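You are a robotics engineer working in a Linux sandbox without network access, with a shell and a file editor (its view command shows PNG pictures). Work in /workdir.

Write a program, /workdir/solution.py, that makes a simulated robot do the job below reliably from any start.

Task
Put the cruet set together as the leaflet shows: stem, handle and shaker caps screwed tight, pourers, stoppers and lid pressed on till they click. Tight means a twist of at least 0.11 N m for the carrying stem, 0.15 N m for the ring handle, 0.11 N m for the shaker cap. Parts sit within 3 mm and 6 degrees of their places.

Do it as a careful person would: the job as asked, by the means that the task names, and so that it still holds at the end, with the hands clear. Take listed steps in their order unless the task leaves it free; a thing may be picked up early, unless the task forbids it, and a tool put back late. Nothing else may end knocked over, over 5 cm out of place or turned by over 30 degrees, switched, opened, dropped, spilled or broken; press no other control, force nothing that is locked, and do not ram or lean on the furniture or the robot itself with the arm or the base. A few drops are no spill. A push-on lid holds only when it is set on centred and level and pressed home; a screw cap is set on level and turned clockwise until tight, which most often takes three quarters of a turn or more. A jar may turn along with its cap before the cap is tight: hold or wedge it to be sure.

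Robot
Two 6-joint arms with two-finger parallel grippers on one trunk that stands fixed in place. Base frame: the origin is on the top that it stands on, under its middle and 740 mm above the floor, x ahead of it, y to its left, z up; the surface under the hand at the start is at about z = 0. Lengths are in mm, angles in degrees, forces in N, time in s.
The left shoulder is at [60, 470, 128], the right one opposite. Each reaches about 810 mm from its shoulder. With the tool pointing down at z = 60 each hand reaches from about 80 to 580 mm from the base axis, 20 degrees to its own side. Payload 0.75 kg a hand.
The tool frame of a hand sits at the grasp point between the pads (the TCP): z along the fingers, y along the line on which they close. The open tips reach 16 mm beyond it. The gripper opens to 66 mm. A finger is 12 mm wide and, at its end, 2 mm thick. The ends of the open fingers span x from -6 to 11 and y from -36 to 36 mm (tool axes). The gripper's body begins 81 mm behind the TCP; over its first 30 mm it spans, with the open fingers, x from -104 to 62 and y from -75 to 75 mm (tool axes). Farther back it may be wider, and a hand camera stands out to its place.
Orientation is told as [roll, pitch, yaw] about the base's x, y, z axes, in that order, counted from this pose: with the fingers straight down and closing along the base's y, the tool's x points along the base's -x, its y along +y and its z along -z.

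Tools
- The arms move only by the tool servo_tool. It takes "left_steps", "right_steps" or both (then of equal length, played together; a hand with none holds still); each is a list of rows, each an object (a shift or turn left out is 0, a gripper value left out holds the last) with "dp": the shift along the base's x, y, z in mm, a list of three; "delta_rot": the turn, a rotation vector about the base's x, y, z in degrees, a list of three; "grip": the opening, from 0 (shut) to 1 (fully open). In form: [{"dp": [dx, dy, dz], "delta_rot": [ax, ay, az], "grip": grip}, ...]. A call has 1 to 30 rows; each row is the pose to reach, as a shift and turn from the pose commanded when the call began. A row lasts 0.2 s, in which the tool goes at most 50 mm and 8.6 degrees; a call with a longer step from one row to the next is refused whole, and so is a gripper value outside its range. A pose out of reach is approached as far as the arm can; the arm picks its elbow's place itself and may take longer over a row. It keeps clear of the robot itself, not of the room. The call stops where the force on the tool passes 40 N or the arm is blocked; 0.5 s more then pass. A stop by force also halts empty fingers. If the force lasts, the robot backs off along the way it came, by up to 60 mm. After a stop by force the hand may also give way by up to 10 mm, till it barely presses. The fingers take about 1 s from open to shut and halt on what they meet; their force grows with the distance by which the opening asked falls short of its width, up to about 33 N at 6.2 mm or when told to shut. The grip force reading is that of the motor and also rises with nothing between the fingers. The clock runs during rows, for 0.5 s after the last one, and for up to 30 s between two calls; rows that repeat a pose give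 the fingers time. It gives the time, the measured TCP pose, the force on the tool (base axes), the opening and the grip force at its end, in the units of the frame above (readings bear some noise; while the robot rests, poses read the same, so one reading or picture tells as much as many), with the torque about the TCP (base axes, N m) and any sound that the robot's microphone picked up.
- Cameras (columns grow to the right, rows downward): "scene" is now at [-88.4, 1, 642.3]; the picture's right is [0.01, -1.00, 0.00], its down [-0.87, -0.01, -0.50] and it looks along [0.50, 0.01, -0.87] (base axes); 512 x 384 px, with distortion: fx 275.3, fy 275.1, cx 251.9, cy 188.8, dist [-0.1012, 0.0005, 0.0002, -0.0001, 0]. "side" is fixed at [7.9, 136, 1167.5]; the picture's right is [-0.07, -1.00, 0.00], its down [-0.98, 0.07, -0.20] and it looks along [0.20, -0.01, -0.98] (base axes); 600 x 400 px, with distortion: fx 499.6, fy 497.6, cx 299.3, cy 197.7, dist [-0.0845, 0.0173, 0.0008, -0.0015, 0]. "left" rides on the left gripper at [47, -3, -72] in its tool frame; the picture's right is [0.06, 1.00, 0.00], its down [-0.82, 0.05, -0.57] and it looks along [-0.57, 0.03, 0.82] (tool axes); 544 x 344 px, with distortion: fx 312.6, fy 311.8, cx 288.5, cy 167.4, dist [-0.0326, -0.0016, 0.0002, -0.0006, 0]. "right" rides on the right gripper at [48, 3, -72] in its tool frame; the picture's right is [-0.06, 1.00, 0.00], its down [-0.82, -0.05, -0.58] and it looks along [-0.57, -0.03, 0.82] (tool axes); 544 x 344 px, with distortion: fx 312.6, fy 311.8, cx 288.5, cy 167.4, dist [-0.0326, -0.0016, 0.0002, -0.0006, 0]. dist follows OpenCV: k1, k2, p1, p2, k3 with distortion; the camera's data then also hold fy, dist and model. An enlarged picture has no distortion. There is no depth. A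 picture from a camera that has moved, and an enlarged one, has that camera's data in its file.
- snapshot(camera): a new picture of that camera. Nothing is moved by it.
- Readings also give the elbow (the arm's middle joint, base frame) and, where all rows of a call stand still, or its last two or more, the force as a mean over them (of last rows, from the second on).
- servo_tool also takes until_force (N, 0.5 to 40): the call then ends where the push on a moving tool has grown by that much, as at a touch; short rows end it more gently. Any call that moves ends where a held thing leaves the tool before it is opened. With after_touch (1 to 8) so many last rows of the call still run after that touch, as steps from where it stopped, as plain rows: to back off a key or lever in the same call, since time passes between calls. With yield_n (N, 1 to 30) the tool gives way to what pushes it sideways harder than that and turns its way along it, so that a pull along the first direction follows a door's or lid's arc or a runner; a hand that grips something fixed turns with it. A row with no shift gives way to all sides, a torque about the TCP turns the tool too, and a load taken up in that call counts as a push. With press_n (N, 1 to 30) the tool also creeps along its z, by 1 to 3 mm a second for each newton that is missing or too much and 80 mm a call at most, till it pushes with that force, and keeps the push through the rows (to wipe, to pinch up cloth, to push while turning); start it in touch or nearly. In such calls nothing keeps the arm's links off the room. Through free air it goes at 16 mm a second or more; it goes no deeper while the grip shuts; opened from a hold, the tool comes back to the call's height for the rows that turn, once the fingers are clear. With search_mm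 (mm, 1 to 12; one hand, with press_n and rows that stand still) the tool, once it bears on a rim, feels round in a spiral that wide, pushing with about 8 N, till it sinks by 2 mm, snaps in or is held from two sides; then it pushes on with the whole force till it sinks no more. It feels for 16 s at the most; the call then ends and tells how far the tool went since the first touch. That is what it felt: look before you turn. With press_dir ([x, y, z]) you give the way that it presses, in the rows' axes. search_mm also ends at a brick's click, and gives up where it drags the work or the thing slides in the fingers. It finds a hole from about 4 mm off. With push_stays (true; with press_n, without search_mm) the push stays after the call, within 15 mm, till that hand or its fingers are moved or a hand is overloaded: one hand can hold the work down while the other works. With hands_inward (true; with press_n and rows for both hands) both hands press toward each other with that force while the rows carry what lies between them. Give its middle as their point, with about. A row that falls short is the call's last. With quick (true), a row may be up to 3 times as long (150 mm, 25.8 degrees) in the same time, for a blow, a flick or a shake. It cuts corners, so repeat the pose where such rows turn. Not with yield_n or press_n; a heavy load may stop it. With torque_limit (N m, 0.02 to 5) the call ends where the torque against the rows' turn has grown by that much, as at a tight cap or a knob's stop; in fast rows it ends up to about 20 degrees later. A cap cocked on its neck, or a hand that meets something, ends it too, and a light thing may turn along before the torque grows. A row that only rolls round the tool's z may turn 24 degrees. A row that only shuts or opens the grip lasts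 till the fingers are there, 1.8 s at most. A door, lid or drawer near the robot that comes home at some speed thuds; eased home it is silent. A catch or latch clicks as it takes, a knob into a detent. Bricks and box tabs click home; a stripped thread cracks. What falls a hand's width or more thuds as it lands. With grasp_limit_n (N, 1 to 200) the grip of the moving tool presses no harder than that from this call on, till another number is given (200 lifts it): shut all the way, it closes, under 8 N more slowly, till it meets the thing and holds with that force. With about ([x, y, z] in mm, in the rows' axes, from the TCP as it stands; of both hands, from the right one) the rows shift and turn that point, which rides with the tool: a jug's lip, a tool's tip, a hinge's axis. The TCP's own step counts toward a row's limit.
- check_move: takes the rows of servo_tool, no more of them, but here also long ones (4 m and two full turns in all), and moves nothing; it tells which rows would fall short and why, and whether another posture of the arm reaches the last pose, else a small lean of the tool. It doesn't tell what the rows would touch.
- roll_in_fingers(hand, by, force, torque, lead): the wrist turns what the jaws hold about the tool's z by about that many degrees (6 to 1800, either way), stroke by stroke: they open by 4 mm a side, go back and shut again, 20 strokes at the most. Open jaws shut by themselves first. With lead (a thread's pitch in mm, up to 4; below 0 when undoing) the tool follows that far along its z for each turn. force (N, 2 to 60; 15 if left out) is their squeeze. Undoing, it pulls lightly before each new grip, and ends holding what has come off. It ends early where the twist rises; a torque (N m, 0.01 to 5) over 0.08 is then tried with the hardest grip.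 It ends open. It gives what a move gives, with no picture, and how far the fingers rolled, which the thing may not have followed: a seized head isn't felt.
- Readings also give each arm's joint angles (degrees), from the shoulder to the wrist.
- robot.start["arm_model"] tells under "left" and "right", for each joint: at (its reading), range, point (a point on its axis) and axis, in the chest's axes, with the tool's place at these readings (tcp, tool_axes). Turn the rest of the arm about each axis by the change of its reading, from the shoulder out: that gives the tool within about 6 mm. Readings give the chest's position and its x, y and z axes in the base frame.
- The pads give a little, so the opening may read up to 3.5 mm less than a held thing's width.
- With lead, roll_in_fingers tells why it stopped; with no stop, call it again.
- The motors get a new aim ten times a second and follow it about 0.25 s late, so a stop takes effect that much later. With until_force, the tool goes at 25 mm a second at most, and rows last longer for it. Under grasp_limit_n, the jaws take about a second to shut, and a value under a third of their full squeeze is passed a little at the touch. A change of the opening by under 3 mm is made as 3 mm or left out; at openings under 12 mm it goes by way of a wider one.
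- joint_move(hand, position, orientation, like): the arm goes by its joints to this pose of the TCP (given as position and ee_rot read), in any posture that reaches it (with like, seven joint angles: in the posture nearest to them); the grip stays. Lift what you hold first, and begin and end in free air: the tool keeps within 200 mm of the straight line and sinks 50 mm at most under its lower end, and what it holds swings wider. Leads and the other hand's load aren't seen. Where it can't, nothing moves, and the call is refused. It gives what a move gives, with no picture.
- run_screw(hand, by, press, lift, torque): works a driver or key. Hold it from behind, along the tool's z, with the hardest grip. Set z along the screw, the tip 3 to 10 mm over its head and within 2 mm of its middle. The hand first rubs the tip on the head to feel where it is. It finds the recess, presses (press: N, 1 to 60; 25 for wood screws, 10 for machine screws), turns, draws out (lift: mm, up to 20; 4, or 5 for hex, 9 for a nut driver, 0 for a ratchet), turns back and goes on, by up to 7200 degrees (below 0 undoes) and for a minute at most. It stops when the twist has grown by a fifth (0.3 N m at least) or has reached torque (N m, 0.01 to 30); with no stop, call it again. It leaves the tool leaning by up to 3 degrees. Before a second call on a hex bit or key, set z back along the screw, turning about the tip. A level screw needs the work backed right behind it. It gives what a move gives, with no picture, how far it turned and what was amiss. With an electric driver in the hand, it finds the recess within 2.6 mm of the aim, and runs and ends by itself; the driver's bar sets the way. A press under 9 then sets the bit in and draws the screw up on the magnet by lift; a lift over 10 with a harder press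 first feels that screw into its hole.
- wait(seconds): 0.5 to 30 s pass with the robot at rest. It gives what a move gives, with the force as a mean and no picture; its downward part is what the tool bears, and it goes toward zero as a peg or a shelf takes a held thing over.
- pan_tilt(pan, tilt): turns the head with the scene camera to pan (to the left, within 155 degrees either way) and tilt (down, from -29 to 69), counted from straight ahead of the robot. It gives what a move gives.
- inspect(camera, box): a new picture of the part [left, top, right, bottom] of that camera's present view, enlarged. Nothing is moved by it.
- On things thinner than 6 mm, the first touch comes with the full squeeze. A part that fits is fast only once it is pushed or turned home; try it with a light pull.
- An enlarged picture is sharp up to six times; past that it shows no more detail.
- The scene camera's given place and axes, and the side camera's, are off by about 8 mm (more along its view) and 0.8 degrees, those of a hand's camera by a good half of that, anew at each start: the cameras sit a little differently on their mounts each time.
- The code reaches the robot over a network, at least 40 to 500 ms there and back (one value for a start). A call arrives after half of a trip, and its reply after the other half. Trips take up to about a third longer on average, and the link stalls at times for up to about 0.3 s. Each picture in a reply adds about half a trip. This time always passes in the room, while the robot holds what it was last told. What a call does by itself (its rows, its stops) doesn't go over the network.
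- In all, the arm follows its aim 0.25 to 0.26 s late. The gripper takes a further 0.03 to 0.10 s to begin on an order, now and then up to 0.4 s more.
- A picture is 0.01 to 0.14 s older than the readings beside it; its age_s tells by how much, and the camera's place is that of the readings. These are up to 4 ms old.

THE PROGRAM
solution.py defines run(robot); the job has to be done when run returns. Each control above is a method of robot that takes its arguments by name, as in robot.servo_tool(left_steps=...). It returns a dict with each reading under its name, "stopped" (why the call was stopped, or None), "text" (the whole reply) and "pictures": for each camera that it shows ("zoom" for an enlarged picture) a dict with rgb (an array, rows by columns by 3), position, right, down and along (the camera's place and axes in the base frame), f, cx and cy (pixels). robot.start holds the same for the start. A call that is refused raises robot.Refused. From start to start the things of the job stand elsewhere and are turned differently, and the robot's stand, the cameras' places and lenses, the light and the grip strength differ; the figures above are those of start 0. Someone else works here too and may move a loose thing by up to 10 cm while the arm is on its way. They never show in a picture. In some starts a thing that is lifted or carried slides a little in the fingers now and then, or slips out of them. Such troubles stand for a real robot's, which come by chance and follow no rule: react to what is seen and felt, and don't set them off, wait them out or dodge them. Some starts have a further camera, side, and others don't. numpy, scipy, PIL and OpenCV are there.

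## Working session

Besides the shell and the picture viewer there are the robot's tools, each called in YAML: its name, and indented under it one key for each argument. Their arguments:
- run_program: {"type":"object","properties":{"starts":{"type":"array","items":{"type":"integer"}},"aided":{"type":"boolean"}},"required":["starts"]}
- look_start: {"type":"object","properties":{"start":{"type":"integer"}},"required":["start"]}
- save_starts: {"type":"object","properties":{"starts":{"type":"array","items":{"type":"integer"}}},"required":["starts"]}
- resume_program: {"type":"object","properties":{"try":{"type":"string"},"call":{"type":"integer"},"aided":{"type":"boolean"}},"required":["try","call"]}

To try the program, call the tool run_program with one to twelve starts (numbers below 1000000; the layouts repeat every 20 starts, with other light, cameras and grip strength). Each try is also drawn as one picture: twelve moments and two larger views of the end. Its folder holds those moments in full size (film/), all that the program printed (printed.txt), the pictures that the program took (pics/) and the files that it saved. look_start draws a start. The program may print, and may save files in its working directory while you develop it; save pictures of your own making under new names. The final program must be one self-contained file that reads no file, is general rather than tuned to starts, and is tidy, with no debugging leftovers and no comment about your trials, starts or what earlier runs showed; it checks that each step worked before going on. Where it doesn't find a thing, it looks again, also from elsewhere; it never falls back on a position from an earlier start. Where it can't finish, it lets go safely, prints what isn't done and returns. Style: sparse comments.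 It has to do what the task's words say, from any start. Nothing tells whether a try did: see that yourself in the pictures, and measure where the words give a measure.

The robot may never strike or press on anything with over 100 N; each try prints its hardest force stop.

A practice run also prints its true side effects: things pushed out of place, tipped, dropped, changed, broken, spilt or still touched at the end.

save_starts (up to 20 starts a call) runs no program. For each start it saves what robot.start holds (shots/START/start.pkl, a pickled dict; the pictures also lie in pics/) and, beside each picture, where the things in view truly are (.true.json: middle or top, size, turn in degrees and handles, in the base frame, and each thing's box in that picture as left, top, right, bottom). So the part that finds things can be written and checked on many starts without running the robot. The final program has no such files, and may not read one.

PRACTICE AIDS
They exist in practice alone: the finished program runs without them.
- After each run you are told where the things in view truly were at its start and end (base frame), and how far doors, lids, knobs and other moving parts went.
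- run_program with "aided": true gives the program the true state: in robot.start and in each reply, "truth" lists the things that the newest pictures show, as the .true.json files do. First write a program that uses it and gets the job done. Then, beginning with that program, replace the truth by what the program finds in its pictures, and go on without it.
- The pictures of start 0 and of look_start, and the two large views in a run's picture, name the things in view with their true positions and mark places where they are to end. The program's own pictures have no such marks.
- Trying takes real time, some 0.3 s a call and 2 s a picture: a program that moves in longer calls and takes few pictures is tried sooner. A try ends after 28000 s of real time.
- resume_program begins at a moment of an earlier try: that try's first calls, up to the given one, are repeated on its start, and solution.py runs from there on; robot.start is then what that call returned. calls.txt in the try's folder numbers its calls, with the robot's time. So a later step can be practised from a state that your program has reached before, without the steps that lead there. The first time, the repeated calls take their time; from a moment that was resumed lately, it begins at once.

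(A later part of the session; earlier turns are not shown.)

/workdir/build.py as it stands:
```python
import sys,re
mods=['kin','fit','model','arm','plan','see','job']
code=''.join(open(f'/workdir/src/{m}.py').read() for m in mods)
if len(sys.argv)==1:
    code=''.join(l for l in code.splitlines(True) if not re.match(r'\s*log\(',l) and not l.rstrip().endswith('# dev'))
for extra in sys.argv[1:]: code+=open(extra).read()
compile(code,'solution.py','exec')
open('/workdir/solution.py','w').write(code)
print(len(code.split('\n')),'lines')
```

run_program:
  starts: [1041,1043,1045,1046,1049,1050,1052,1055,1057,1059]
  aided: true

```text
start 1041: the program ran to its end; ended at 1823 s after 1168 calls; force stops 0; side effects: none; picture: runs/039_start1041/film.png
truly, at the start (base frame, mm): cruet block middle [278.0, -37.0, 23.0], turned -88.0 degrees; oil cruet middle [355.0, 245.0, 57.0], turned -90.0 degrees; vinegar cruet middle [373.0, -315.0, 50.0], turned -88.0 degrees; salt shaker middle [195.0, 260.0, 35.0], turned -90.0 degrees; pepper shaker middle [214.0, -336.0, 35.0], turned -88.0 degrees; toothpick pot middle [195.0, 138.0, 39.0], turned -90.0 degrees; carrying stem middle [370.0, 140.0, 69.0], turned -90.0 degrees; ring handle middle [384.0, -214.0, 34.0], turned -88.0 degrees; oil pourer middle [275.0, 260.0, 24.0], turned -90.0 degrees; oil stopper middle [311.0, 172.0, 12.0], turned -174.0 degrees; vinegar pourer middle [262.0, -280.0, 17.0], turned -13.0 degrees; vinegar stopper middle [314.0, -293.0, 12.0], turned -124.0 degrees; shaker cap middle [195.0, 200.0, 11.0], turned -90.0 degrees; shaker cap middle [211.0, -276.0, 11.0], turned -88.0 degrees; toothpick lid middle [209.0, -214.0, 14.0], turned -88.0 degrees; parts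 tray middle [280.0, 200.0, 9.0], turned -90.0 degrees
truly, at the end (base frame, mm): cruet block middle [277.0, -42.0, 23.0], turned -91.0 degrees; oil cruet middle [314.0, 21.0, 66.0], turned -95.0 degrees; vinegar cruet middle [313.0, -106.0, 59.0], turned 154.0 degrees; salt shaker middle [246.0, 25.0, 44.0], turned 87.0 degrees; pepper shaker middle [243.0, -107.0, 44.0], turned 87.0 degrees; toothpick pot middle [244.0, -41.0, 48.0], turned 13.0 degrees; carrying stem middle [313.0, -43.0, 100.0], turned -154.0 degrees; ring handle middle [313.0, -43.0, 185.0], turned 84.0 degrees; oil pourer middle [314.0, 21.0, 125.0], turned -32.0 degrees; oil stopper middle [314.0, 21.0, 140.0], turned 40.0 degrees; vinegar pourer middle [313.0, -106.0, 112.0], turned -175.0 degrees; vinegar stopper middle [313.0, -106.0, 127.0], turned 36.0 degrees; shaker cap middle [246.0, 25.0, 72.0], turned -137.0 degrees; shaker cap middle [243.0, -107.0, 72.0], turned -91.0 degrees; toothpick lid middle [244.0, -41.0, 85.0], turned 168.0 degrees; parts tray middle [297.0, -274.0, 9.0], turned -88.0 degrees
Setback: the vinegar stopper has slipped out of the fingers
Setback: the pepper shaker has slipped out of the fingers
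Setback: the pot has slipped out of the fingers
Setback: the lid has slipped out of the fingers
The cruet set is put together.

start 1043: the program ran to its end; ended at 3444 s after 2111 calls; force stops 0; side effects: none; picture: runs/039_start1043/film.png
truly, at the start (base frame, mm): cruet block middle [169.0, 15.0, 23.0], turned -89.0 degrees; oil cruet middle [265.0, 267.0, 57.0], turned -113.0 degrees; vinegar cruet middle [259.0, -272.0, 50.0], turned -88.0 degrees; salt shaker middle [95.0, 310.0, 35.0], turned -90.0 degrees; pepper shaker middle [100.0, -293.0, 35.0], turned -88.0 degrees; toothpick pot middle [95.0, 188.0, 39.0], turned -90.0 degrees; carrying stem middle [270.0, 190.0, 69.0], turned -90.0 degrees; ring handle middle [270.0, -172.0, 34.0], turned -88.0 degrees; oil pourer middle [175.0, 310.0, 24.0], turned -90.0 degrees; oil stopper middle [147.0, 235.0, 12.0], turned 145.0 degrees; vinegar pourer middle [187.0, -264.0, 17.0], turned 7.0 degrees; vinegar stopper middle [200.0, -222.0, 12.0], turned -67.0 degrees; shaker cap middle [95.0, 250.0, 11.0], turned -90.0 degrees; shaker cap middle [97.0, -233.0, 11.0], turned -88.0 degrees; toothpick lid middle [95.0, -171.0, 14.0], turned -88.0 degrees; leaflet middle [456.0, 317.0, 133.0], turned -96.0 degrees
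truly, at the end (base frame, mm): cruet block middle [170.0, 15.0, 23.0], turned -90.0 degrees; oil cruet middle [205.0, 78.0, 66.0], turned 93.0 degrees; vinegar cruet middle [207.0, -46.0, 59.0], turned 168.0 degrees; salt shaker middle [136.0, 81.0, 44.0], turned 178.0 degrees; pepper shaker middle [137.0, -51.0, 44.0], turned -2.0 degrees; toothpick pot middle [137.0, 15.0, 48.0], turned 48.0 degrees; carrying stem middle [206.0, 16.0, 100.0], turned -121.0 degrees; ring handle middle [206.0, 16.0, 185.0], turned -89.0 degrees; oil pourer middle [205.0, 78.0, 125.0], turned 123.0 degrees; oil stopper middle [205.0, 78.0, 140.0], turned 13.0 degrees; vinegar pourer middle [207.0, -46.0, 112.0], turned 160.0 degrees; vinegar stopper middle [207.0, -46.0, 127.0], turned 172.0 degrees; shaker cap middle [136.0, 81.0, 72.0], turned -53.0 degrees; shaker cap middle [137.0, -51.0, 72.0], turned -115.0 degrees; toothpick lid middle [137.0, 15.0, 86.0], turned 47.0 degrees; leaflet middle [456.0, 317.0, 133.0], turned -96.0 degrees
Setback: the oil pourer has slipped out of the fingers
Setback: the oil pourer is not where it was seen
Setback: the oil stopper is not where it was seen
Setback: the salt shaker has slipped out of the fingers
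Setback: the pepper shaker has slipped out of the fingers
Setback: the pepper shaker has slipped out of the fingers
Setback: no hold is found on the pepper shaker
Setback: no hold is found on the pepper shaker
Setback: no hold is found on the pepper shaker
Setback: no hold is found on the pepper shaker
Setback: no hold is found on the pepper shaker
Setback: the pepper shaker cannot be brought to its place as it is held
Setback: the pepper cap has slipped out of the fingers
The cruet set is put together.

start 1045: the program ran to its end; ended at 2550 s after 1331 calls; force stops 0; side effects: none; picture: runs/039_start1045/film.png
truly, at the start (base frame, mm): cruet block middle [273.0, -30.0, 23.0], turned 9.0 degrees; oil cruet middle [355.0, 245.0, 57.0], turned -90.0 degrees; vinegar cruet middle [349.0, -342.0, 50.0], turned -91.0 degrees; salt shaker middle [195.0, 260.0, 35.0], turned -90.0 degrees; pepper shaker middle [189.0, -356.0, 35.0], turned -91.0 degrees; toothpick pot middle [195.0, 138.0, 39.0], turned -90.0 degrees; carrying stem middle [370.0, 140.0, 69.0], turned -90.0 degrees; ring handle middle [365.0, -243.0, 34.0], turned -91.0 degrees; oil pourer middle [275.0, 260.0, 24.0], turned -90.0 degrees; oil stopper middle [281.0, 186.0, 12.0], turned 100.0 degrees; vinegar pourer middle [269.0, -357.0, 24.0], turned -91.0 degrees; vinegar stopper middle [292.0, -305.0, 12.0], turned -110.0 degrees; shaker cap middle [195.0, 200.0, 11.0], turned -90.0 degrees; shaker cap middle [190.0, -296.0, 11.0], turned -91.0 degrees; toothpick lid middle [190.0, -234.0, 14.0], turned -91.0 degrees; leaflet middle [532.0, 262.0, 133.0], turned -91.0 degrees
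truly, at the end (base frame, mm): cruet block middle [272.0, -28.0, 23.0], turned 9.0 degrees; oil cruet middle [204.0, -3.0, 66.0], turned 80.0 degrees; vinegar cruet middle [329.0, 17.0, 59.0], turned 168.0 degrees; salt shaker middle [212.0, -71.0, 44.0], turned 7.0 degrees; pepper shaker middle [343.0, -51.0, 44.0], turned -173.0 degrees; toothpick pot middle [277.0, -60.0, 48.0], turned 157.0 degrees; carrying stem middle [267.0, 7.0, 100.0], turned -157.0 degrees; ring handle middle [267.0, 7.0, 185.0], turned -5.0 degrees; oil pourer middle [204.0, -3.0, 125.0], turned -97.0 degrees; oil stopper middle [204.0, -3.0, 140.0], turned -50.0 degrees; vinegar pourer middle [329.0, 17.0, 112.0], turned -158.0 degrees; vinegar stopper middle [329.0, 17.0, 127.0], turned -81.0 degrees; shaker cap middle [212.0, -71.0, 72.0], turned -113.0 degrees; shaker cap middle [343.0, -51.0, 72.0], turned -70.0 degrees; toothpick lid middle [277.0, -60.0, 86.0], turned -127.0 degrees; parts tray middle [270.0, -295.0, 9.0], turned -91.0 degrees
Setback: the oil stopper has slipped out of the fingers
Setback: the oil stopper is not where it was seen
Setback: the salt shaker has slipped out of the fingers
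Setback: the pepper cap has slipped out of the fingers
Setback: the pot has slipped out of the fingers
Setback: the pot has slipped out of the fingers
Setback: the fingers do not get down to the pot
Setback: no hold is found on the pot
Setback: no hold is found on the pot
Setback: the fingers do not get down to the pot
The cruet set is put together.

start 1046: the program ran to its end; ended at 1836 s after 1111 calls; force stops 0; side effects: none; picture: runs/039_start1046/film.png
truly, at the start (base frame, mm): cruet block middle [273.0, -42.0, 23.0], turned -91.0 degrees; oil cruet middle [356.0, 219.0, 57.0], turned -166.0 degrees; vinegar cruet middle [354.0, -342.0, 50.0], turned -95.0 degrees; salt shaker middle [195.0, 249.0, 35.0], turned -86.0 degrees; pepper shaker middle [193.0, -344.0, 35.0], turned -95.0 degrees; toothpick pot middle [204.0, 127.0, 39.0], turned -86.0 degrees; carrying stem middle [379.0, 142.0, 69.0], turned -86.0 degrees; ring handle middle [377.0, -243.0, 34.0], turned -95.0 degrees; oil pourer middle [275.0, 255.0, 24.0], turned -86.0 degrees; oil stopper middle [280.0, 195.0, 15.0], turned -86.0 degrees; vinegar pourer middle [273.0, -350.0, 24.0], turned -95.0 degrees; vinegar stopper middle [249.0, -295.0, 12.0], turned -167.0 degrees; shaker cap middle [200.0, 189.0, 11.0], turned -86.0 degrees; shaker cap middle [198.0, -284.0, 11.0], turned -95.0 degrees; toothpick lid middle [203.0, -222.0, 14.0], turned -95.0 degrees; parts tray middle [285.0, 195.0, 9.0], turned -86.0 degrees
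truly, at the end (base frame, mm): cruet block middle [273.0, -47.0, 23.0], turned -93.0 degrees; oil cruet middle [312.0, 13.0, 66.0], turned 168.0 degrees; vinegar cruet middle [305.0, -111.0, 59.0], turned 164.0 degrees; salt shaker middle [244.0, 21.0, 44.0], turned -96.0 degrees; pepper shaker middle [236.0, -111.0, 44.0], turned -6.0 degrees; toothpick pot middle [240.0, -45.0, 48.0], turned 90.0 degrees; carrying stem middle [309.0, -49.0, 100.0], turned -40.0 degrees; ring handle middle [309.0, -49.0, 185.0], turned -94.0 degrees; oil pourer middle [312.0, 13.0, 125.0], turned -179.0 degrees; oil stopper middle [312.0, 13.0, 140.0], turned -145.0 degrees; vinegar pourer middle [305.0, -111.0, 112.0], turned 179.0 degrees; vinegar stopper middle [305.0, -111.0, 127.0], turned -93.0 degrees; shaker cap middle [244.0, 21.0, 72.0], turned -64.0 degrees; shaker cap middle [236.0, -111.0, 72.0], turned -101.0 degrees; toothpick lid middle [240.0, -45.0, 85.0], turned 83.0 degrees; parts tray middle [282.0, -293.0, 9.0], turned -95.0 degrees
Setback: the stem has slipped out of the fingers
Setback: the vinegar pourer has slipped out of the fingers
Setback: the vinegar pourer is not where it was seen
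Setback: the salt cap has slipped out of the fingers
Setback: the lid has slipped out of the fingers
The cruet set is put together.

start 1049: the program ran to its end; ended at 2632 s after 1281 calls; force stops 0; side effects: none; picture: runs/039_start1049/film.png
truly, at the start (base frame, mm): cruet block middle [243.0, -19.0, 23.0], turned 3.0 degrees; oil cruet middle [362.0, 289.0, 57.0], turned -94.0 degrees; vinegar cruet middle [368.0, -295.0, 50.0], turned -90.0 degrees; salt shaker middle [203.0, 315.0, 35.0], turned -94.0 degrees; pepper shaker middle [208.0, -310.0, 35.0], turned -90.0 degrees; toothpick pot middle [195.0, 193.0, 39.0], turned -94.0 degrees; carrying stem middle [370.0, 184.0, 69.0], turned -94.0 degrees; ring handle middle [383.0, -195.0, 34.0], turned -90.0 degrees; oil pourer middle [283.0, 310.0, 24.0], turned -94.0 degrees; oil stopper middle [326.0, 234.0, 12.0], turned -94.0 degrees; vinegar pourer middle [262.0, -319.0, 17.0], turned -64.0 degrees; vinegar stopper middle [288.0, -250.0, 15.0], turned -90.0 degrees; shaker cap middle [199.0, 255.0, 11.0], turned -94.0 degrees; shaker cap middle [208.0, -250.0, 11.0], turned -90.0 degrees; toothpick lid middle [208.0, -188.0, 14.0], turned -90.0 degrees; parts tray middle [293.0, -250.0, 9.0], turned -90.0 degrees
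truly, at the end (base frame, mm): cruet block middle [242.0, -13.0, 23.0], turned 2.0 degrees; oil cruet middle [177.0, 21.0, 66.0], turned 72.0 degrees; vinegar cruet middle [304.0, 25.0, 59.0], turned 153.0 degrees; salt shaker middle [177.0, -48.0, 44.0], turned 180.0 degrees; pepper shaker middle [309.0, -43.0, 44.0], turned 180.0 degrees; toothpick pot middle [243.0, -46.0, 48.0], turned 61.0 degrees; carrying stem middle [240.0, 23.0, 100.0], turned 88.0 degrees; ring handle middle [240.0, 23.0, 185.0], turned -13.0 degrees; oil pourer middle [177.0, 21.0, 125.0], turned 160.0 degrees; oil stopper middle [177.0, 21.0, 140.0], turned -135.0 degrees; vinegar pourer middle [304.0, 25.0, 112.0], turned 144.0 degrees; vinegar stopper middle [304.0, 25.0, 127.0], turned -24.0 degrees; shaker cap middle [177.0, -48.0, 72.0], turned -166.0 degrees; shaker cap middle [309.0, -43.0, 72.0], turned 45.0 degrees; toothpick lid middle [243.0, -46.0, 86.0], turned 84.0 degrees; parts tray middle [282.0, 251.0, 9.0], turned -94.0 degrees
Setback: the vinegar pourer is not where it was seen
Setback: the oil stopper is not where it was seen
Setback: the oil stopper has slipped out of the fingers
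Setback: the salt shaker has slipped out of the fingers
Setback: the salt cap has shifted too far in the fingers
Setback: the pot has slipped out of the fingers
Setback: the pot has slipped out of the fingers
Setback: the lid has slipped out of the fingers
Setback: the lid is not where it was seen
The cruet set is put together.

start 1050: the program ran to its end; ended at 2181 s after 1248 calls; force stops 0; side effects: none; picture: runs/039_start1050/film.png
truly, at the start (base frame, mm): cruet block middle [169.0, -15.0, 23.0], turned -95.0 degrees; oil cruet middle [257.0, 296.0, 57.0], turned -90.0 degrees; vinegar cruet middle [255.0, -295.0, 50.0], turned -90.0 degrees; salt shaker middle [97.0, 310.0, 35.0], turned -90.0 degrees; pepper shaker middle [95.0, -310.0, 35.0], turned -90.0 degrees; toothpick pot middle [98.0, 188.0, 39.0], turned -90.0 degrees; carrying stem middle [273.0, 191.0, 69.0], turned -90.0 degrees; ring handle middle [270.0, -195.0, 34.0], turned -90.0 degrees; oil pourer middle [177.0, 310.0, 24.0], turned -90.0 degrees; oil stopper middle [208.0, 242.0, 12.0], turned -38.0 degrees; vinegar pourer middle [152.0, -299.0, 17.0], turned -149.0 degrees; vinegar stopper middle [195.0, -265.0, 12.0], turned 83.0 degrees; shaker cap middle [97.0, 250.0, 11.0], turned -90.0 degrees; shaker cap middle [95.0, -250.0, 11.0], turned -90.0 degrees; toothpick lid middle [95.0, -188.0, 14.0], turned -90.0 degrees; leaflet middle [452.0, 257.0, 133.0], turned -92.0 degrees
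truly, at the end (base frame, mm): cruet block middle [169.0, -16.0, 23.0], turned -95.0 degrees; oil cruet middle [211.0, 44.0, 66.0], turned -112.0 degrees; vinegar cruet middle [199.0, -83.0, 59.0], turned 158.0 degrees; salt shaker middle [142.0, 53.0, 44.0], turned -8.0 degrees; pepper shaker middle [130.0, -78.0, 44.0], turned 82.0 degrees; toothpick pot middle [136.0, -13.0, 48.0], turned 129.0 degrees; carrying stem middle [205.0, -19.0, 100.0], turned -169.0 degrees; ring handle middle [205.0, -19.0, 185.0], turned 25.0 degrees; oil pourer middle [211.0, 44.0, 125.0], turned -153.0 degrees; oil stopper middle [211.0, 44.0, 140.0], turned 176.0 degrees; vinegar pourer middle [199.0, -83.0, 112.0], turned -154.0 degrees; vinegar stopper middle [199.0, -83.0, 127.0], turned 10.0 degrees; shaker cap middle [142.0, 53.0, 72.0], turned -154.0 degrees; shaker cap middle [130.0, -78.0, 72.0], turned -128.0 degrees; toothpick lid middle [136.0, -13.0, 86.0], turned 40.0 degrees; parts tray middle [181.0, 251.0, 9.0], turned -89.0 degrees
Setback: the vinegar stopper has slipped out of the fingers
Setback: the fingers do not get down to the vinegar stopper
Setback: the pepper shaker has slipped out of the fingers
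Setback: the salt cap has slipped out of the fingers
Setback: the ring has slipped out of the fingers
Setback: the fingers do not get down to the ring
The cruet set is put together.

start 1052: the program ran to its end; ended at 2034 s after 1076 calls; force stops 0; side effects: none; picture: runs/039_start1052/film.png
truly, at the start (base frame, mm): cruet block middle [265.0, -5.0, 23.0], turned -85.0 degrees; oil cruet middle [351.0, 297.0, 57.0], turned -87.0 degrees; vinegar cruet middle [355.0, -295.0, 50.0], turned -90.0 degrees; salt shaker middle [190.0, 304.0, 35.0], turned -87.0 degrees; pepper shaker middle [195.0, -310.0, 35.0], turned -90.0 degrees; toothpick pot middle [197.0, 182.0, 39.0], turned -87.0 degrees; carrying stem middle [371.0, 193.0, 69.0], turned -87.0 degrees; ring handle middle [370.0, -195.0, 34.0], turned -90.0 degrees; oil pourer middle [313.0, 237.0, 17.0], turned -176.0 degrees; oil stopper middle [273.0, 248.0, 15.0], turned -87.0 degrees; vinegar pourer middle [275.0, -310.0, 24.0], turned -90.0 degrees; vinegar stopper middle [275.0, -250.0, 15.0], turned -90.0 degrees; shaker cap middle [194.0, 244.0, 11.0], turned -87.0 degrees; shaker cap middle [195.0, -250.0, 11.0], turned -90.0 degrees; toothpick lid middle [195.0, -188.0, 14.0], turned -90.0 degrees; leaflet middle [532.0, 270.0, 133.0], turned -89.0 degrees
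truly, at the end (base frame, mm): cruet block middle [265.0, -12.0, 23.0], turned -88.0 degrees; oil cruet middle [299.0, 52.0, 66.0], turned -97.0 degrees; vinegar cruet middle [303.0, -74.0, 59.0], turned 161.0 degrees; salt shaker middle [230.0, 53.0, 44.0], turned 0.0 degrees; pepper shaker middle [234.0, -79.0, 44.0], turned -90.0 degrees; toothpick pot middle [232.0, -13.0, 48.0], turned 139.0 degrees; carrying stem middle [301.0, -11.0, 100.0], turned -155.0 degrees; ring handle middle [301.0, -11.0, 185.0], turned -92.0 degrees; oil pourer middle [299.0, 52.0, 125.0], turned 166.0 degrees; oil stopper middle [299.0, 52.0, 140.0], turned -174.0 degrees; vinegar pourer middle [303.0, -74.0, 112.0], turned 14.0 degrees; vinegar stopper middle [303.0, -74.0, 127.0], turned -69.0 degrees; shaker cap middle [230.0, 53.0, 72.0], turned -148.0 degrees; shaker cap middle [234.0, -79.0, 72.0], turned -89.0 degrees; toothpick lid middle [233.0, -13.0, 86.0], turned 46.0 degrees; parts tray middle [278.0, -252.0, 9.0], turned -90.0 degrees
Setback: the oil pourer has slipped out of the fingers
Setback: the salt shaker has slipped out of the fingers
Setback: the pepper shaker has slipped out of the fingers
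Setback: the salt cap has slipped out of the fingers
The cruet set is put together.

start 1055: the program ran to its end; ended at 2245 s after 1100 calls; force stops 0; side effects: none; picture: runs/039_start1055/film.png
truly, at the start (base frame, mm): cruet block middle [325.0, 56.0, 23.0], turned 161.0 degrees; oil cruet middle [403.0, 305.0, 57.0], turned 42.0 degrees; vinegar cruet middle [397.0, -249.0, 50.0], turned -96.0 degrees; salt shaker middle [245.0, 360.0, 35.0], turned -90.0 degrees; pepper shaker middle [236.0, -246.0, 35.0], turned -96.0 degrees; toothpick pot middle [245.0, 238.0, 39.0], turned -90.0 degrees; carrying stem middle [420.0, 240.0, 69.0], turned -90.0 degrees; ring handle middle [423.0, -151.0, 34.0], turned -96.0 degrees; oil pourer middle [298.0, 379.0, 17.0], turned 116.0 degrees; oil stopper middle [326.0, 271.0, 12.0], turned -21.0 degrees; vinegar pourer middle [315.0, -255.0, 24.0], turned -96.0 degrees; vinegar stopper middle [320.0, -215.0, 12.0], turned 18.0 degrees; shaker cap middle [245.0, 300.0, 11.0], turned -90.0 degrees; shaker cap middle [243.0, -186.0, 11.0], turned -96.0 degrees; toothpick lid middle [249.0, -125.0, 14.0], turned -96.0 degrees; parts tray middle [327.0, -196.0, 9.0], turned -96.0 degrees
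truly, at the end (base frame, mm): cruet block middle [323.0, 57.0, 23.0], turned 160.0 degrees; oil cruet middle [371.0, 2.0, 66.0], turned 26.0 degrees; vinegar cruet middle [252.0, 45.0, 59.0], turned 48.0 degrees; salt shaker middle [396.0, 66.0, 44.0], turned 68.0 degrees; pepper shaker middle [272.0, 111.0, 44.0], turned -22.0 degrees; toothpick pot middle [334.0, 89.0, 48.0], turned -97.0 degrees; carrying stem middle [311.0, 24.0, 100.0], turned -169.0 degrees; ring handle middle [311.0, 24.0, 185.0], turned 155.0 degrees; oil pourer middle [371.0, 2.0, 125.0], turned 23.0 degrees; oil stopper middle [371.0, 2.0, 140.0], turned 87.0 degrees; vinegar pourer middle [252.0, 45.0, 112.0], turned 33.0 degrees; vinegar stopper middle [252.0, 45.0, 127.0], turned -160.0 degrees; shaker cap middle [396.0, 66.0, 72.0], turned 159.0 degrees; shaker cap middle [272.0, 111.0, 72.0], turned 60.0 degrees; toothpick lid middle [334.0, 88.0, 86.0], turned -115.0 degrees; parts tray middle [329.0, 301.0, 9.0], turned -90.0 degrees
Setback: the vinegar pourer has slipped out of the fingers
Setback: the pepper shaker has slipped out of the fingers
Setback: the salt cap has slipped out of the fingers
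Setback: the pot has slipped out of the fingers
The cruet set is put together.

start 1057: the program ran to its end; ended at 2074 s after 1220 calls; force stops 0; side effects: none; picture: runs/039_start1057/film.png
truly, at the start (base frame, mm): cruet block middle [342.0, -47.0, 23.0], turned -76.0 degrees; oil cruet middle [457.0, 249.0, 57.0], turned -90.0 degrees; vinegar cruet middle [455.0, -345.0, 50.0], turned -90.0 degrees; salt shaker middle [297.0, 264.0, 35.0], turned -90.0 degrees; pepper shaker middle [295.0, -360.0, 35.0], turned -90.0 degrees; toothpick pot middle [297.0, 142.0, 39.0], turned -90.0 degrees; carrying stem middle [472.0, 144.0, 69.0], turned -90.0 degrees; ring handle middle [470.0, -245.0, 34.0], turned -90.0 degrees; oil pourer middle [377.0, 264.0, 24.0], turned -90.0 degrees; oil stopper middle [377.0, 204.0, 15.0], turned -90.0 degrees; vinegar pourer middle [375.0, -360.0, 24.0], turned -90.0 degrees; vinegar stopper middle [364.0, -310.0, 12.0], turned 37.0 degrees; shaker cap middle [297.0, 204.0, 11.0], turned -90.0 degrees; shaker cap middle [295.0, -300.0, 11.0], turned -90.0 degrees; toothpick lid middle [295.0, -238.0, 14.0], turned -90.0 degrees; parts tray middle [382.0, 204.0, 9.0], turned -90.0 degrees
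truly, at the end (base frame, mm): cruet block middle [342.0, -48.0, 23.0], turned -77.0 degrees; oil cruet middle [362.0, 21.0, 66.0], turned -103.0 degrees; vinegar cruet middle [392.0, -100.0, 59.0], turned 98.0 degrees; salt shaker middle [295.0, 8.0, 44.0], turned -169.0 degrees; pepper shaker middle [325.0, -120.0, 44.0], turned -169.0 degrees; toothpick pot middle [310.0, -56.0, 48.0], turned -151.0 degrees; carrying stem middle [377.0, -40.0, 100.0], turned -165.0 degrees; ring handle middle [377.0, -40.0, 185.0], turned -80.0 degrees; oil pourer middle [362.0, 21.0, 125.0], turned -178.0 degrees; oil stopper middle [362.0, 21.0, 140.0], turned -149.0 degrees; vinegar pourer middle [392.0, -100.0, 112.0], turned -1.0 degrees; vinegar stopper middle [392.0, -100.0, 127.0], turned 176.0 degrees; shaker cap middle [295.0, 8.0, 72.0], turned -4.0 degrees; shaker cap middle [325.0, -120.0, 72.0], turned 2.0 degrees; toothpick lid middle [310.0, -56.0, 86.0], turned 59.0 degrees; parts tray middle [378.0, -302.0, 9.0], turned -90.0 degrees
Setback: the vinegar cruet has slipped out of the fingers
Setback: the vinegar cruet is not where it was seen
Setback: the pepper shaker has slipped out of the fingers
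Setback: the pot has slipped out of the fingers
Setback: the right arm has fallen short
The cruet set is put together.

start 1059: the program ran to its end; ended at 1886 s after 1157 calls; force stops 0; side effects: none; picture: runs/039_start1059/film.png
truly, at the start (base frame, mm): cruet block middle [271.0, -58.0, 23.0], turned -98.0 degrees; oil cruet middle [362.0, 243.0, 57.0], turned -95.0 degrees; vinegar cruet middle [355.0, -342.0, 50.0], turned -89.0 degrees; salt shaker middle [204.0, 272.0, 35.0], turned -95.0 degrees; pepper shaker middle [196.0, -360.0, 35.0], turned -89.0 degrees; toothpick pot middle [194.0, 151.0, 39.0], turned -95.0 degrees; carrying stem middle [368.0, 137.0, 69.0], turned -95.0 degrees; ring handle middle [368.0, -242.0, 34.0], turned -89.0 degrees; oil pourer middle [284.0, 265.0, 24.0], turned -95.0 degrees; oil stopper middle [279.0, 205.0, 15.0], turned -95.0 degrees; vinegar pourer middle [276.0, -359.0, 24.0], turned -89.0 degrees; vinegar stopper middle [317.0, -282.0, 12.0], turned -15.0 degrees; shaker cap middle [199.0, 212.0, 11.0], turned -95.0 degrees; shaker cap middle [194.0, -300.0, 11.0], turned -89.0 degrees; toothpick lid middle [193.0, -238.0, 14.0], turned -89.0 degrees; parts tray middle [279.0, -298.0, 9.0], turned -89.0 degrees
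truly, at the end (base frame, mm): cruet block middle [272.0, -62.0, 23.0], turned -100.0 degrees; oil cruet middle [319.0, -6.0, 66.0], turned -132.0 degrees; vinegar cruet middle [298.0, -129.0, 59.0], turned 158.0 degrees; salt shaker middle [251.0, 9.0, 44.0], turned 78.0 degrees; pepper shaker middle [228.0, -121.0, 44.0], turned 78.0 degrees; toothpick pot middle [240.0, -55.0, 48.0], turned 75.0 degrees; carrying stem middle [308.0, -68.0, 100.0], turned -171.0 degrees; ring handle middle [308.0, -68.0, 185.0], turned 66.0 degrees; oil pourer middle [319.0, -6.0, 125.0], turned 33.0 degrees; oil stopper middle [319.0, -6.0, 140.0], turned -166.0 degrees; vinegar pourer middle [298.0, -129.0, 112.0], turned -160.0 degrees; vinegar stopper middle [298.0, -129.0, 127.0], turned -114.0 degrees; shaker cap middle [251.0, 9.0, 72.0], turned -141.0 degrees; shaker cap middle [228.0, -121.0, 72.0], turned 26.0 degrees; toothpick lid middle [240.0, -55.0, 85.0], turned 147.0 degrees; parts tray middle [280.0, -298.0, 9.0], turned -89.0 degrees
Setback: the oil pourer has slipped out of the fingers
Setback: the salt cap has slipped out of the fingers
Setback: the pepper cap has slipped out of the fingers
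Setback: the lid has slipped out of the fingers
The cruet set is put together.
```

```bash
cd /workdir; for r in runs/039*; do echo "${r##*start} drops=$(grep -c '^DROP ' $r/trace.txt) shoves=$(grep -c '^SHOVE' $r/trace.txt) $(grep '^TIGHT' $r/trace.txt | cut -d' ' -f2- | tr '\n' '|') $(grep '^END' $r/trace.txt)"; done; grep -B12 "fallen short" runs/039_start1057/trace.txt | grep -v "   fit" | sed -E 's/ M=.*//' | cut -c1-260; grep -E "^DROP" runs/039_start1057/trace.txt
```

```text
1041 drops=4 shoves=0 1472 14 34|548 10 39|560 11 45|1459 15 39| END t 1822.7 cpu 378.202246155
1043 drops=4 shoves=0 1484 13 32|554 11 47|554 12 55|1466 14 44| END t 3444.1 cpu 1134.318246248
1045 drops=4 shoves=2 1490 10 30|554 9 43|554 10 37|1484 12 38| END t 2550.3 cpu 846.689307118
1046 drops=4 shoves=0 1448 11 35|548 11 51|566 9 61|1464 12 40| END t 1836.1 cpu 454.827797116
1049 drops=4 shoves=0 1460 11 36|548 11 50|542 12 45|1477 12 41| END t 2631.9 cpu 648.781622544
1050 drops=4 shoves=0 1460 10 37|548 10 44|554 11 54|1467 11 36| END t 2180.9 cpu 629.558387873
1052 drops=4 shoves=0 1478 11 30|560 11 59|566 10 45|1471 13 36| END t 2033.8 cpu 403.472291126
1055 drops=4 shoves=0 1478 10 32|560 10 58|566 8 37|1470 13 55| END t 2244.8 cpu 385.117968268
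1057 drops=4 shoves=0 1496 11 31|546 12 60|548 11 43|1448 14 64| END t 2074.1 cpu 533.028509923
1059 drops=4 shoves=0 1454 10 35|554 12 61|560 12 65|1478 12 43| END t 1885.7 cpu 392.080200464
#1045 t=1736.2 servo_tool right n=8 [[2.9, 3.5, 42.8], [1.2, -1.2, 0.5]]  -> p=[468.4, -245.5, 48.5] r=[2.5, 15.1, 90.9] F=[-1.5, -0.2, -5.8]
#1047 t=1738.4 servo_tool right n=6 [[-5.1, -6.3, 188.2], [-0.5, 0.5, 0.6], 0.5]  -> p=[469.9, -245.2, 235.7] r=[3.1, 15.4, 91.6] F=[-1.9, -0.1, -5.7]
     TEXT heard: thud
DROP ring 6 [ 472.1 -246.4  218.3]
#1048 t=1741.2 servo_tool right n=8 [1.0]  -> p=[470.2, -245.5, 239.0] r=[2.6, 15.1, 91.6] F=[9.0, 7.2, 1.9]
#1049 t=1742.2 servo_tool right n=5 [[-26.8, -18.4, 72.5], [-0.2, 0.0, 0.2]]  -> p=[468.1, -247.3, 268.6] r=[2.8, 15.2, 91.9] F=[-14.7, -8.4, -8.7]
     TEXT right hand out of reach, approached as far as the arm can: row 2 (row 2: joint 5 at its end (1 is at the shoulder); short by 7.0 mm and 0.0 degrees)
SETBACK the right arm has fallen short
DROPS {'pot', 'pepper shaker', 'vinegar cruet', 'ring'}
DROP vinegar cruet 4 [ 457.5 -309.8   91.4]
DROP pepper shaker 5 [ 321.  -327.3   38.5]
DROP pot 6 [312.9  73.6  76.5]
DROP ring 6 [ 472.1 -246.4  218.3]
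```

```bash
cd /workdir && python3 build.py && python3 lint.py && cp solution.py tmp/final_b.py && grep -nE "log\(|TRUE|SHARES|checkpoint|STUDIED|pickle|open\(|truth|dev\b|import " solution.py; grep -nE "#" solution.py | cut -c1-150; sed -n 1,16p solution.py; python3 -m pyflakes solution.py 2>/dev/null; python3 -c "import ast;ast.parse(open('solution.py').read())"
```

```text
2063 lines
unused arg inside margin
unused arg contour eye
write-only attrs []
5:import contextlib
6:import itertools
8:import cv2
9:import numpy as np
10:from scipy import optimize
11:from scipy.spatial.transform import Rotation
1060:    ratio = np.log((view.smooth + 30) / (earlier.smooth + 30))
1190:        blur = 1.5 ** round(np.log(max(blur, 1.0)) / np.log(1.5))
13:# ---------------------------------------------------------------- frames and kinematics
158:# ---------------------------------------------------------------- shapes
290:# ---------------------------------------------------------------- pictures and edge fitting
451:# ---------------------------------------------------------------- the things
590:# ---------------------------------------------------------------- the hand
625:# ---------------------------------------------------------------- cameras and arms
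664:    GIVE = np.array([0.3, 0.18, 0.18, 0.5, 0.5, 0.5])  # degrees for each N m
814:# ---------------------------------------------------------------- planning
1019:# ---------------------------------------------------------------- finding things
1021:GONE, SEEN, LIKELY, SURE = 0.2, 0.36, 0.41, 0.62  # shares of a thing's outline that are found
1022:TINTS = {  # hue and its tolerance, range of saturation, range of brightness; the most telling first
1280:# ---------------------------------------------------------------- keeping track of the table
1282:STEPS = [  # part, kind, tint, base; its height on the base when home, and when it first meets the mouth
1297:THREADS = {STEM: (1440, 0.11), CAP: (540, 0.11), RING: (1440, 0.15)}  # length in degrees, twist when tight
1300:POSTURES = [  # roll, lean and distance of a hand's camera in the calibration views
1567:# ---------------------------------------------------------------- the job
"""Puts the cruet set together with two arms, a head camera and the two hand cameras.

Lengths are in mm and angles in degrees. Poses are 4 x 4 frames in the base frame.
"""
import contextlib
import itertools

import cv2
import numpy as np
from scipy import optimize
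from scipy.spatial.transform import Rotation

# ---------------------------------------------------------------- frames and kinematics

X, Y, Z = np.eye(3)
DOWN = np.diag([-1.0, 1.0, -1.0])
```

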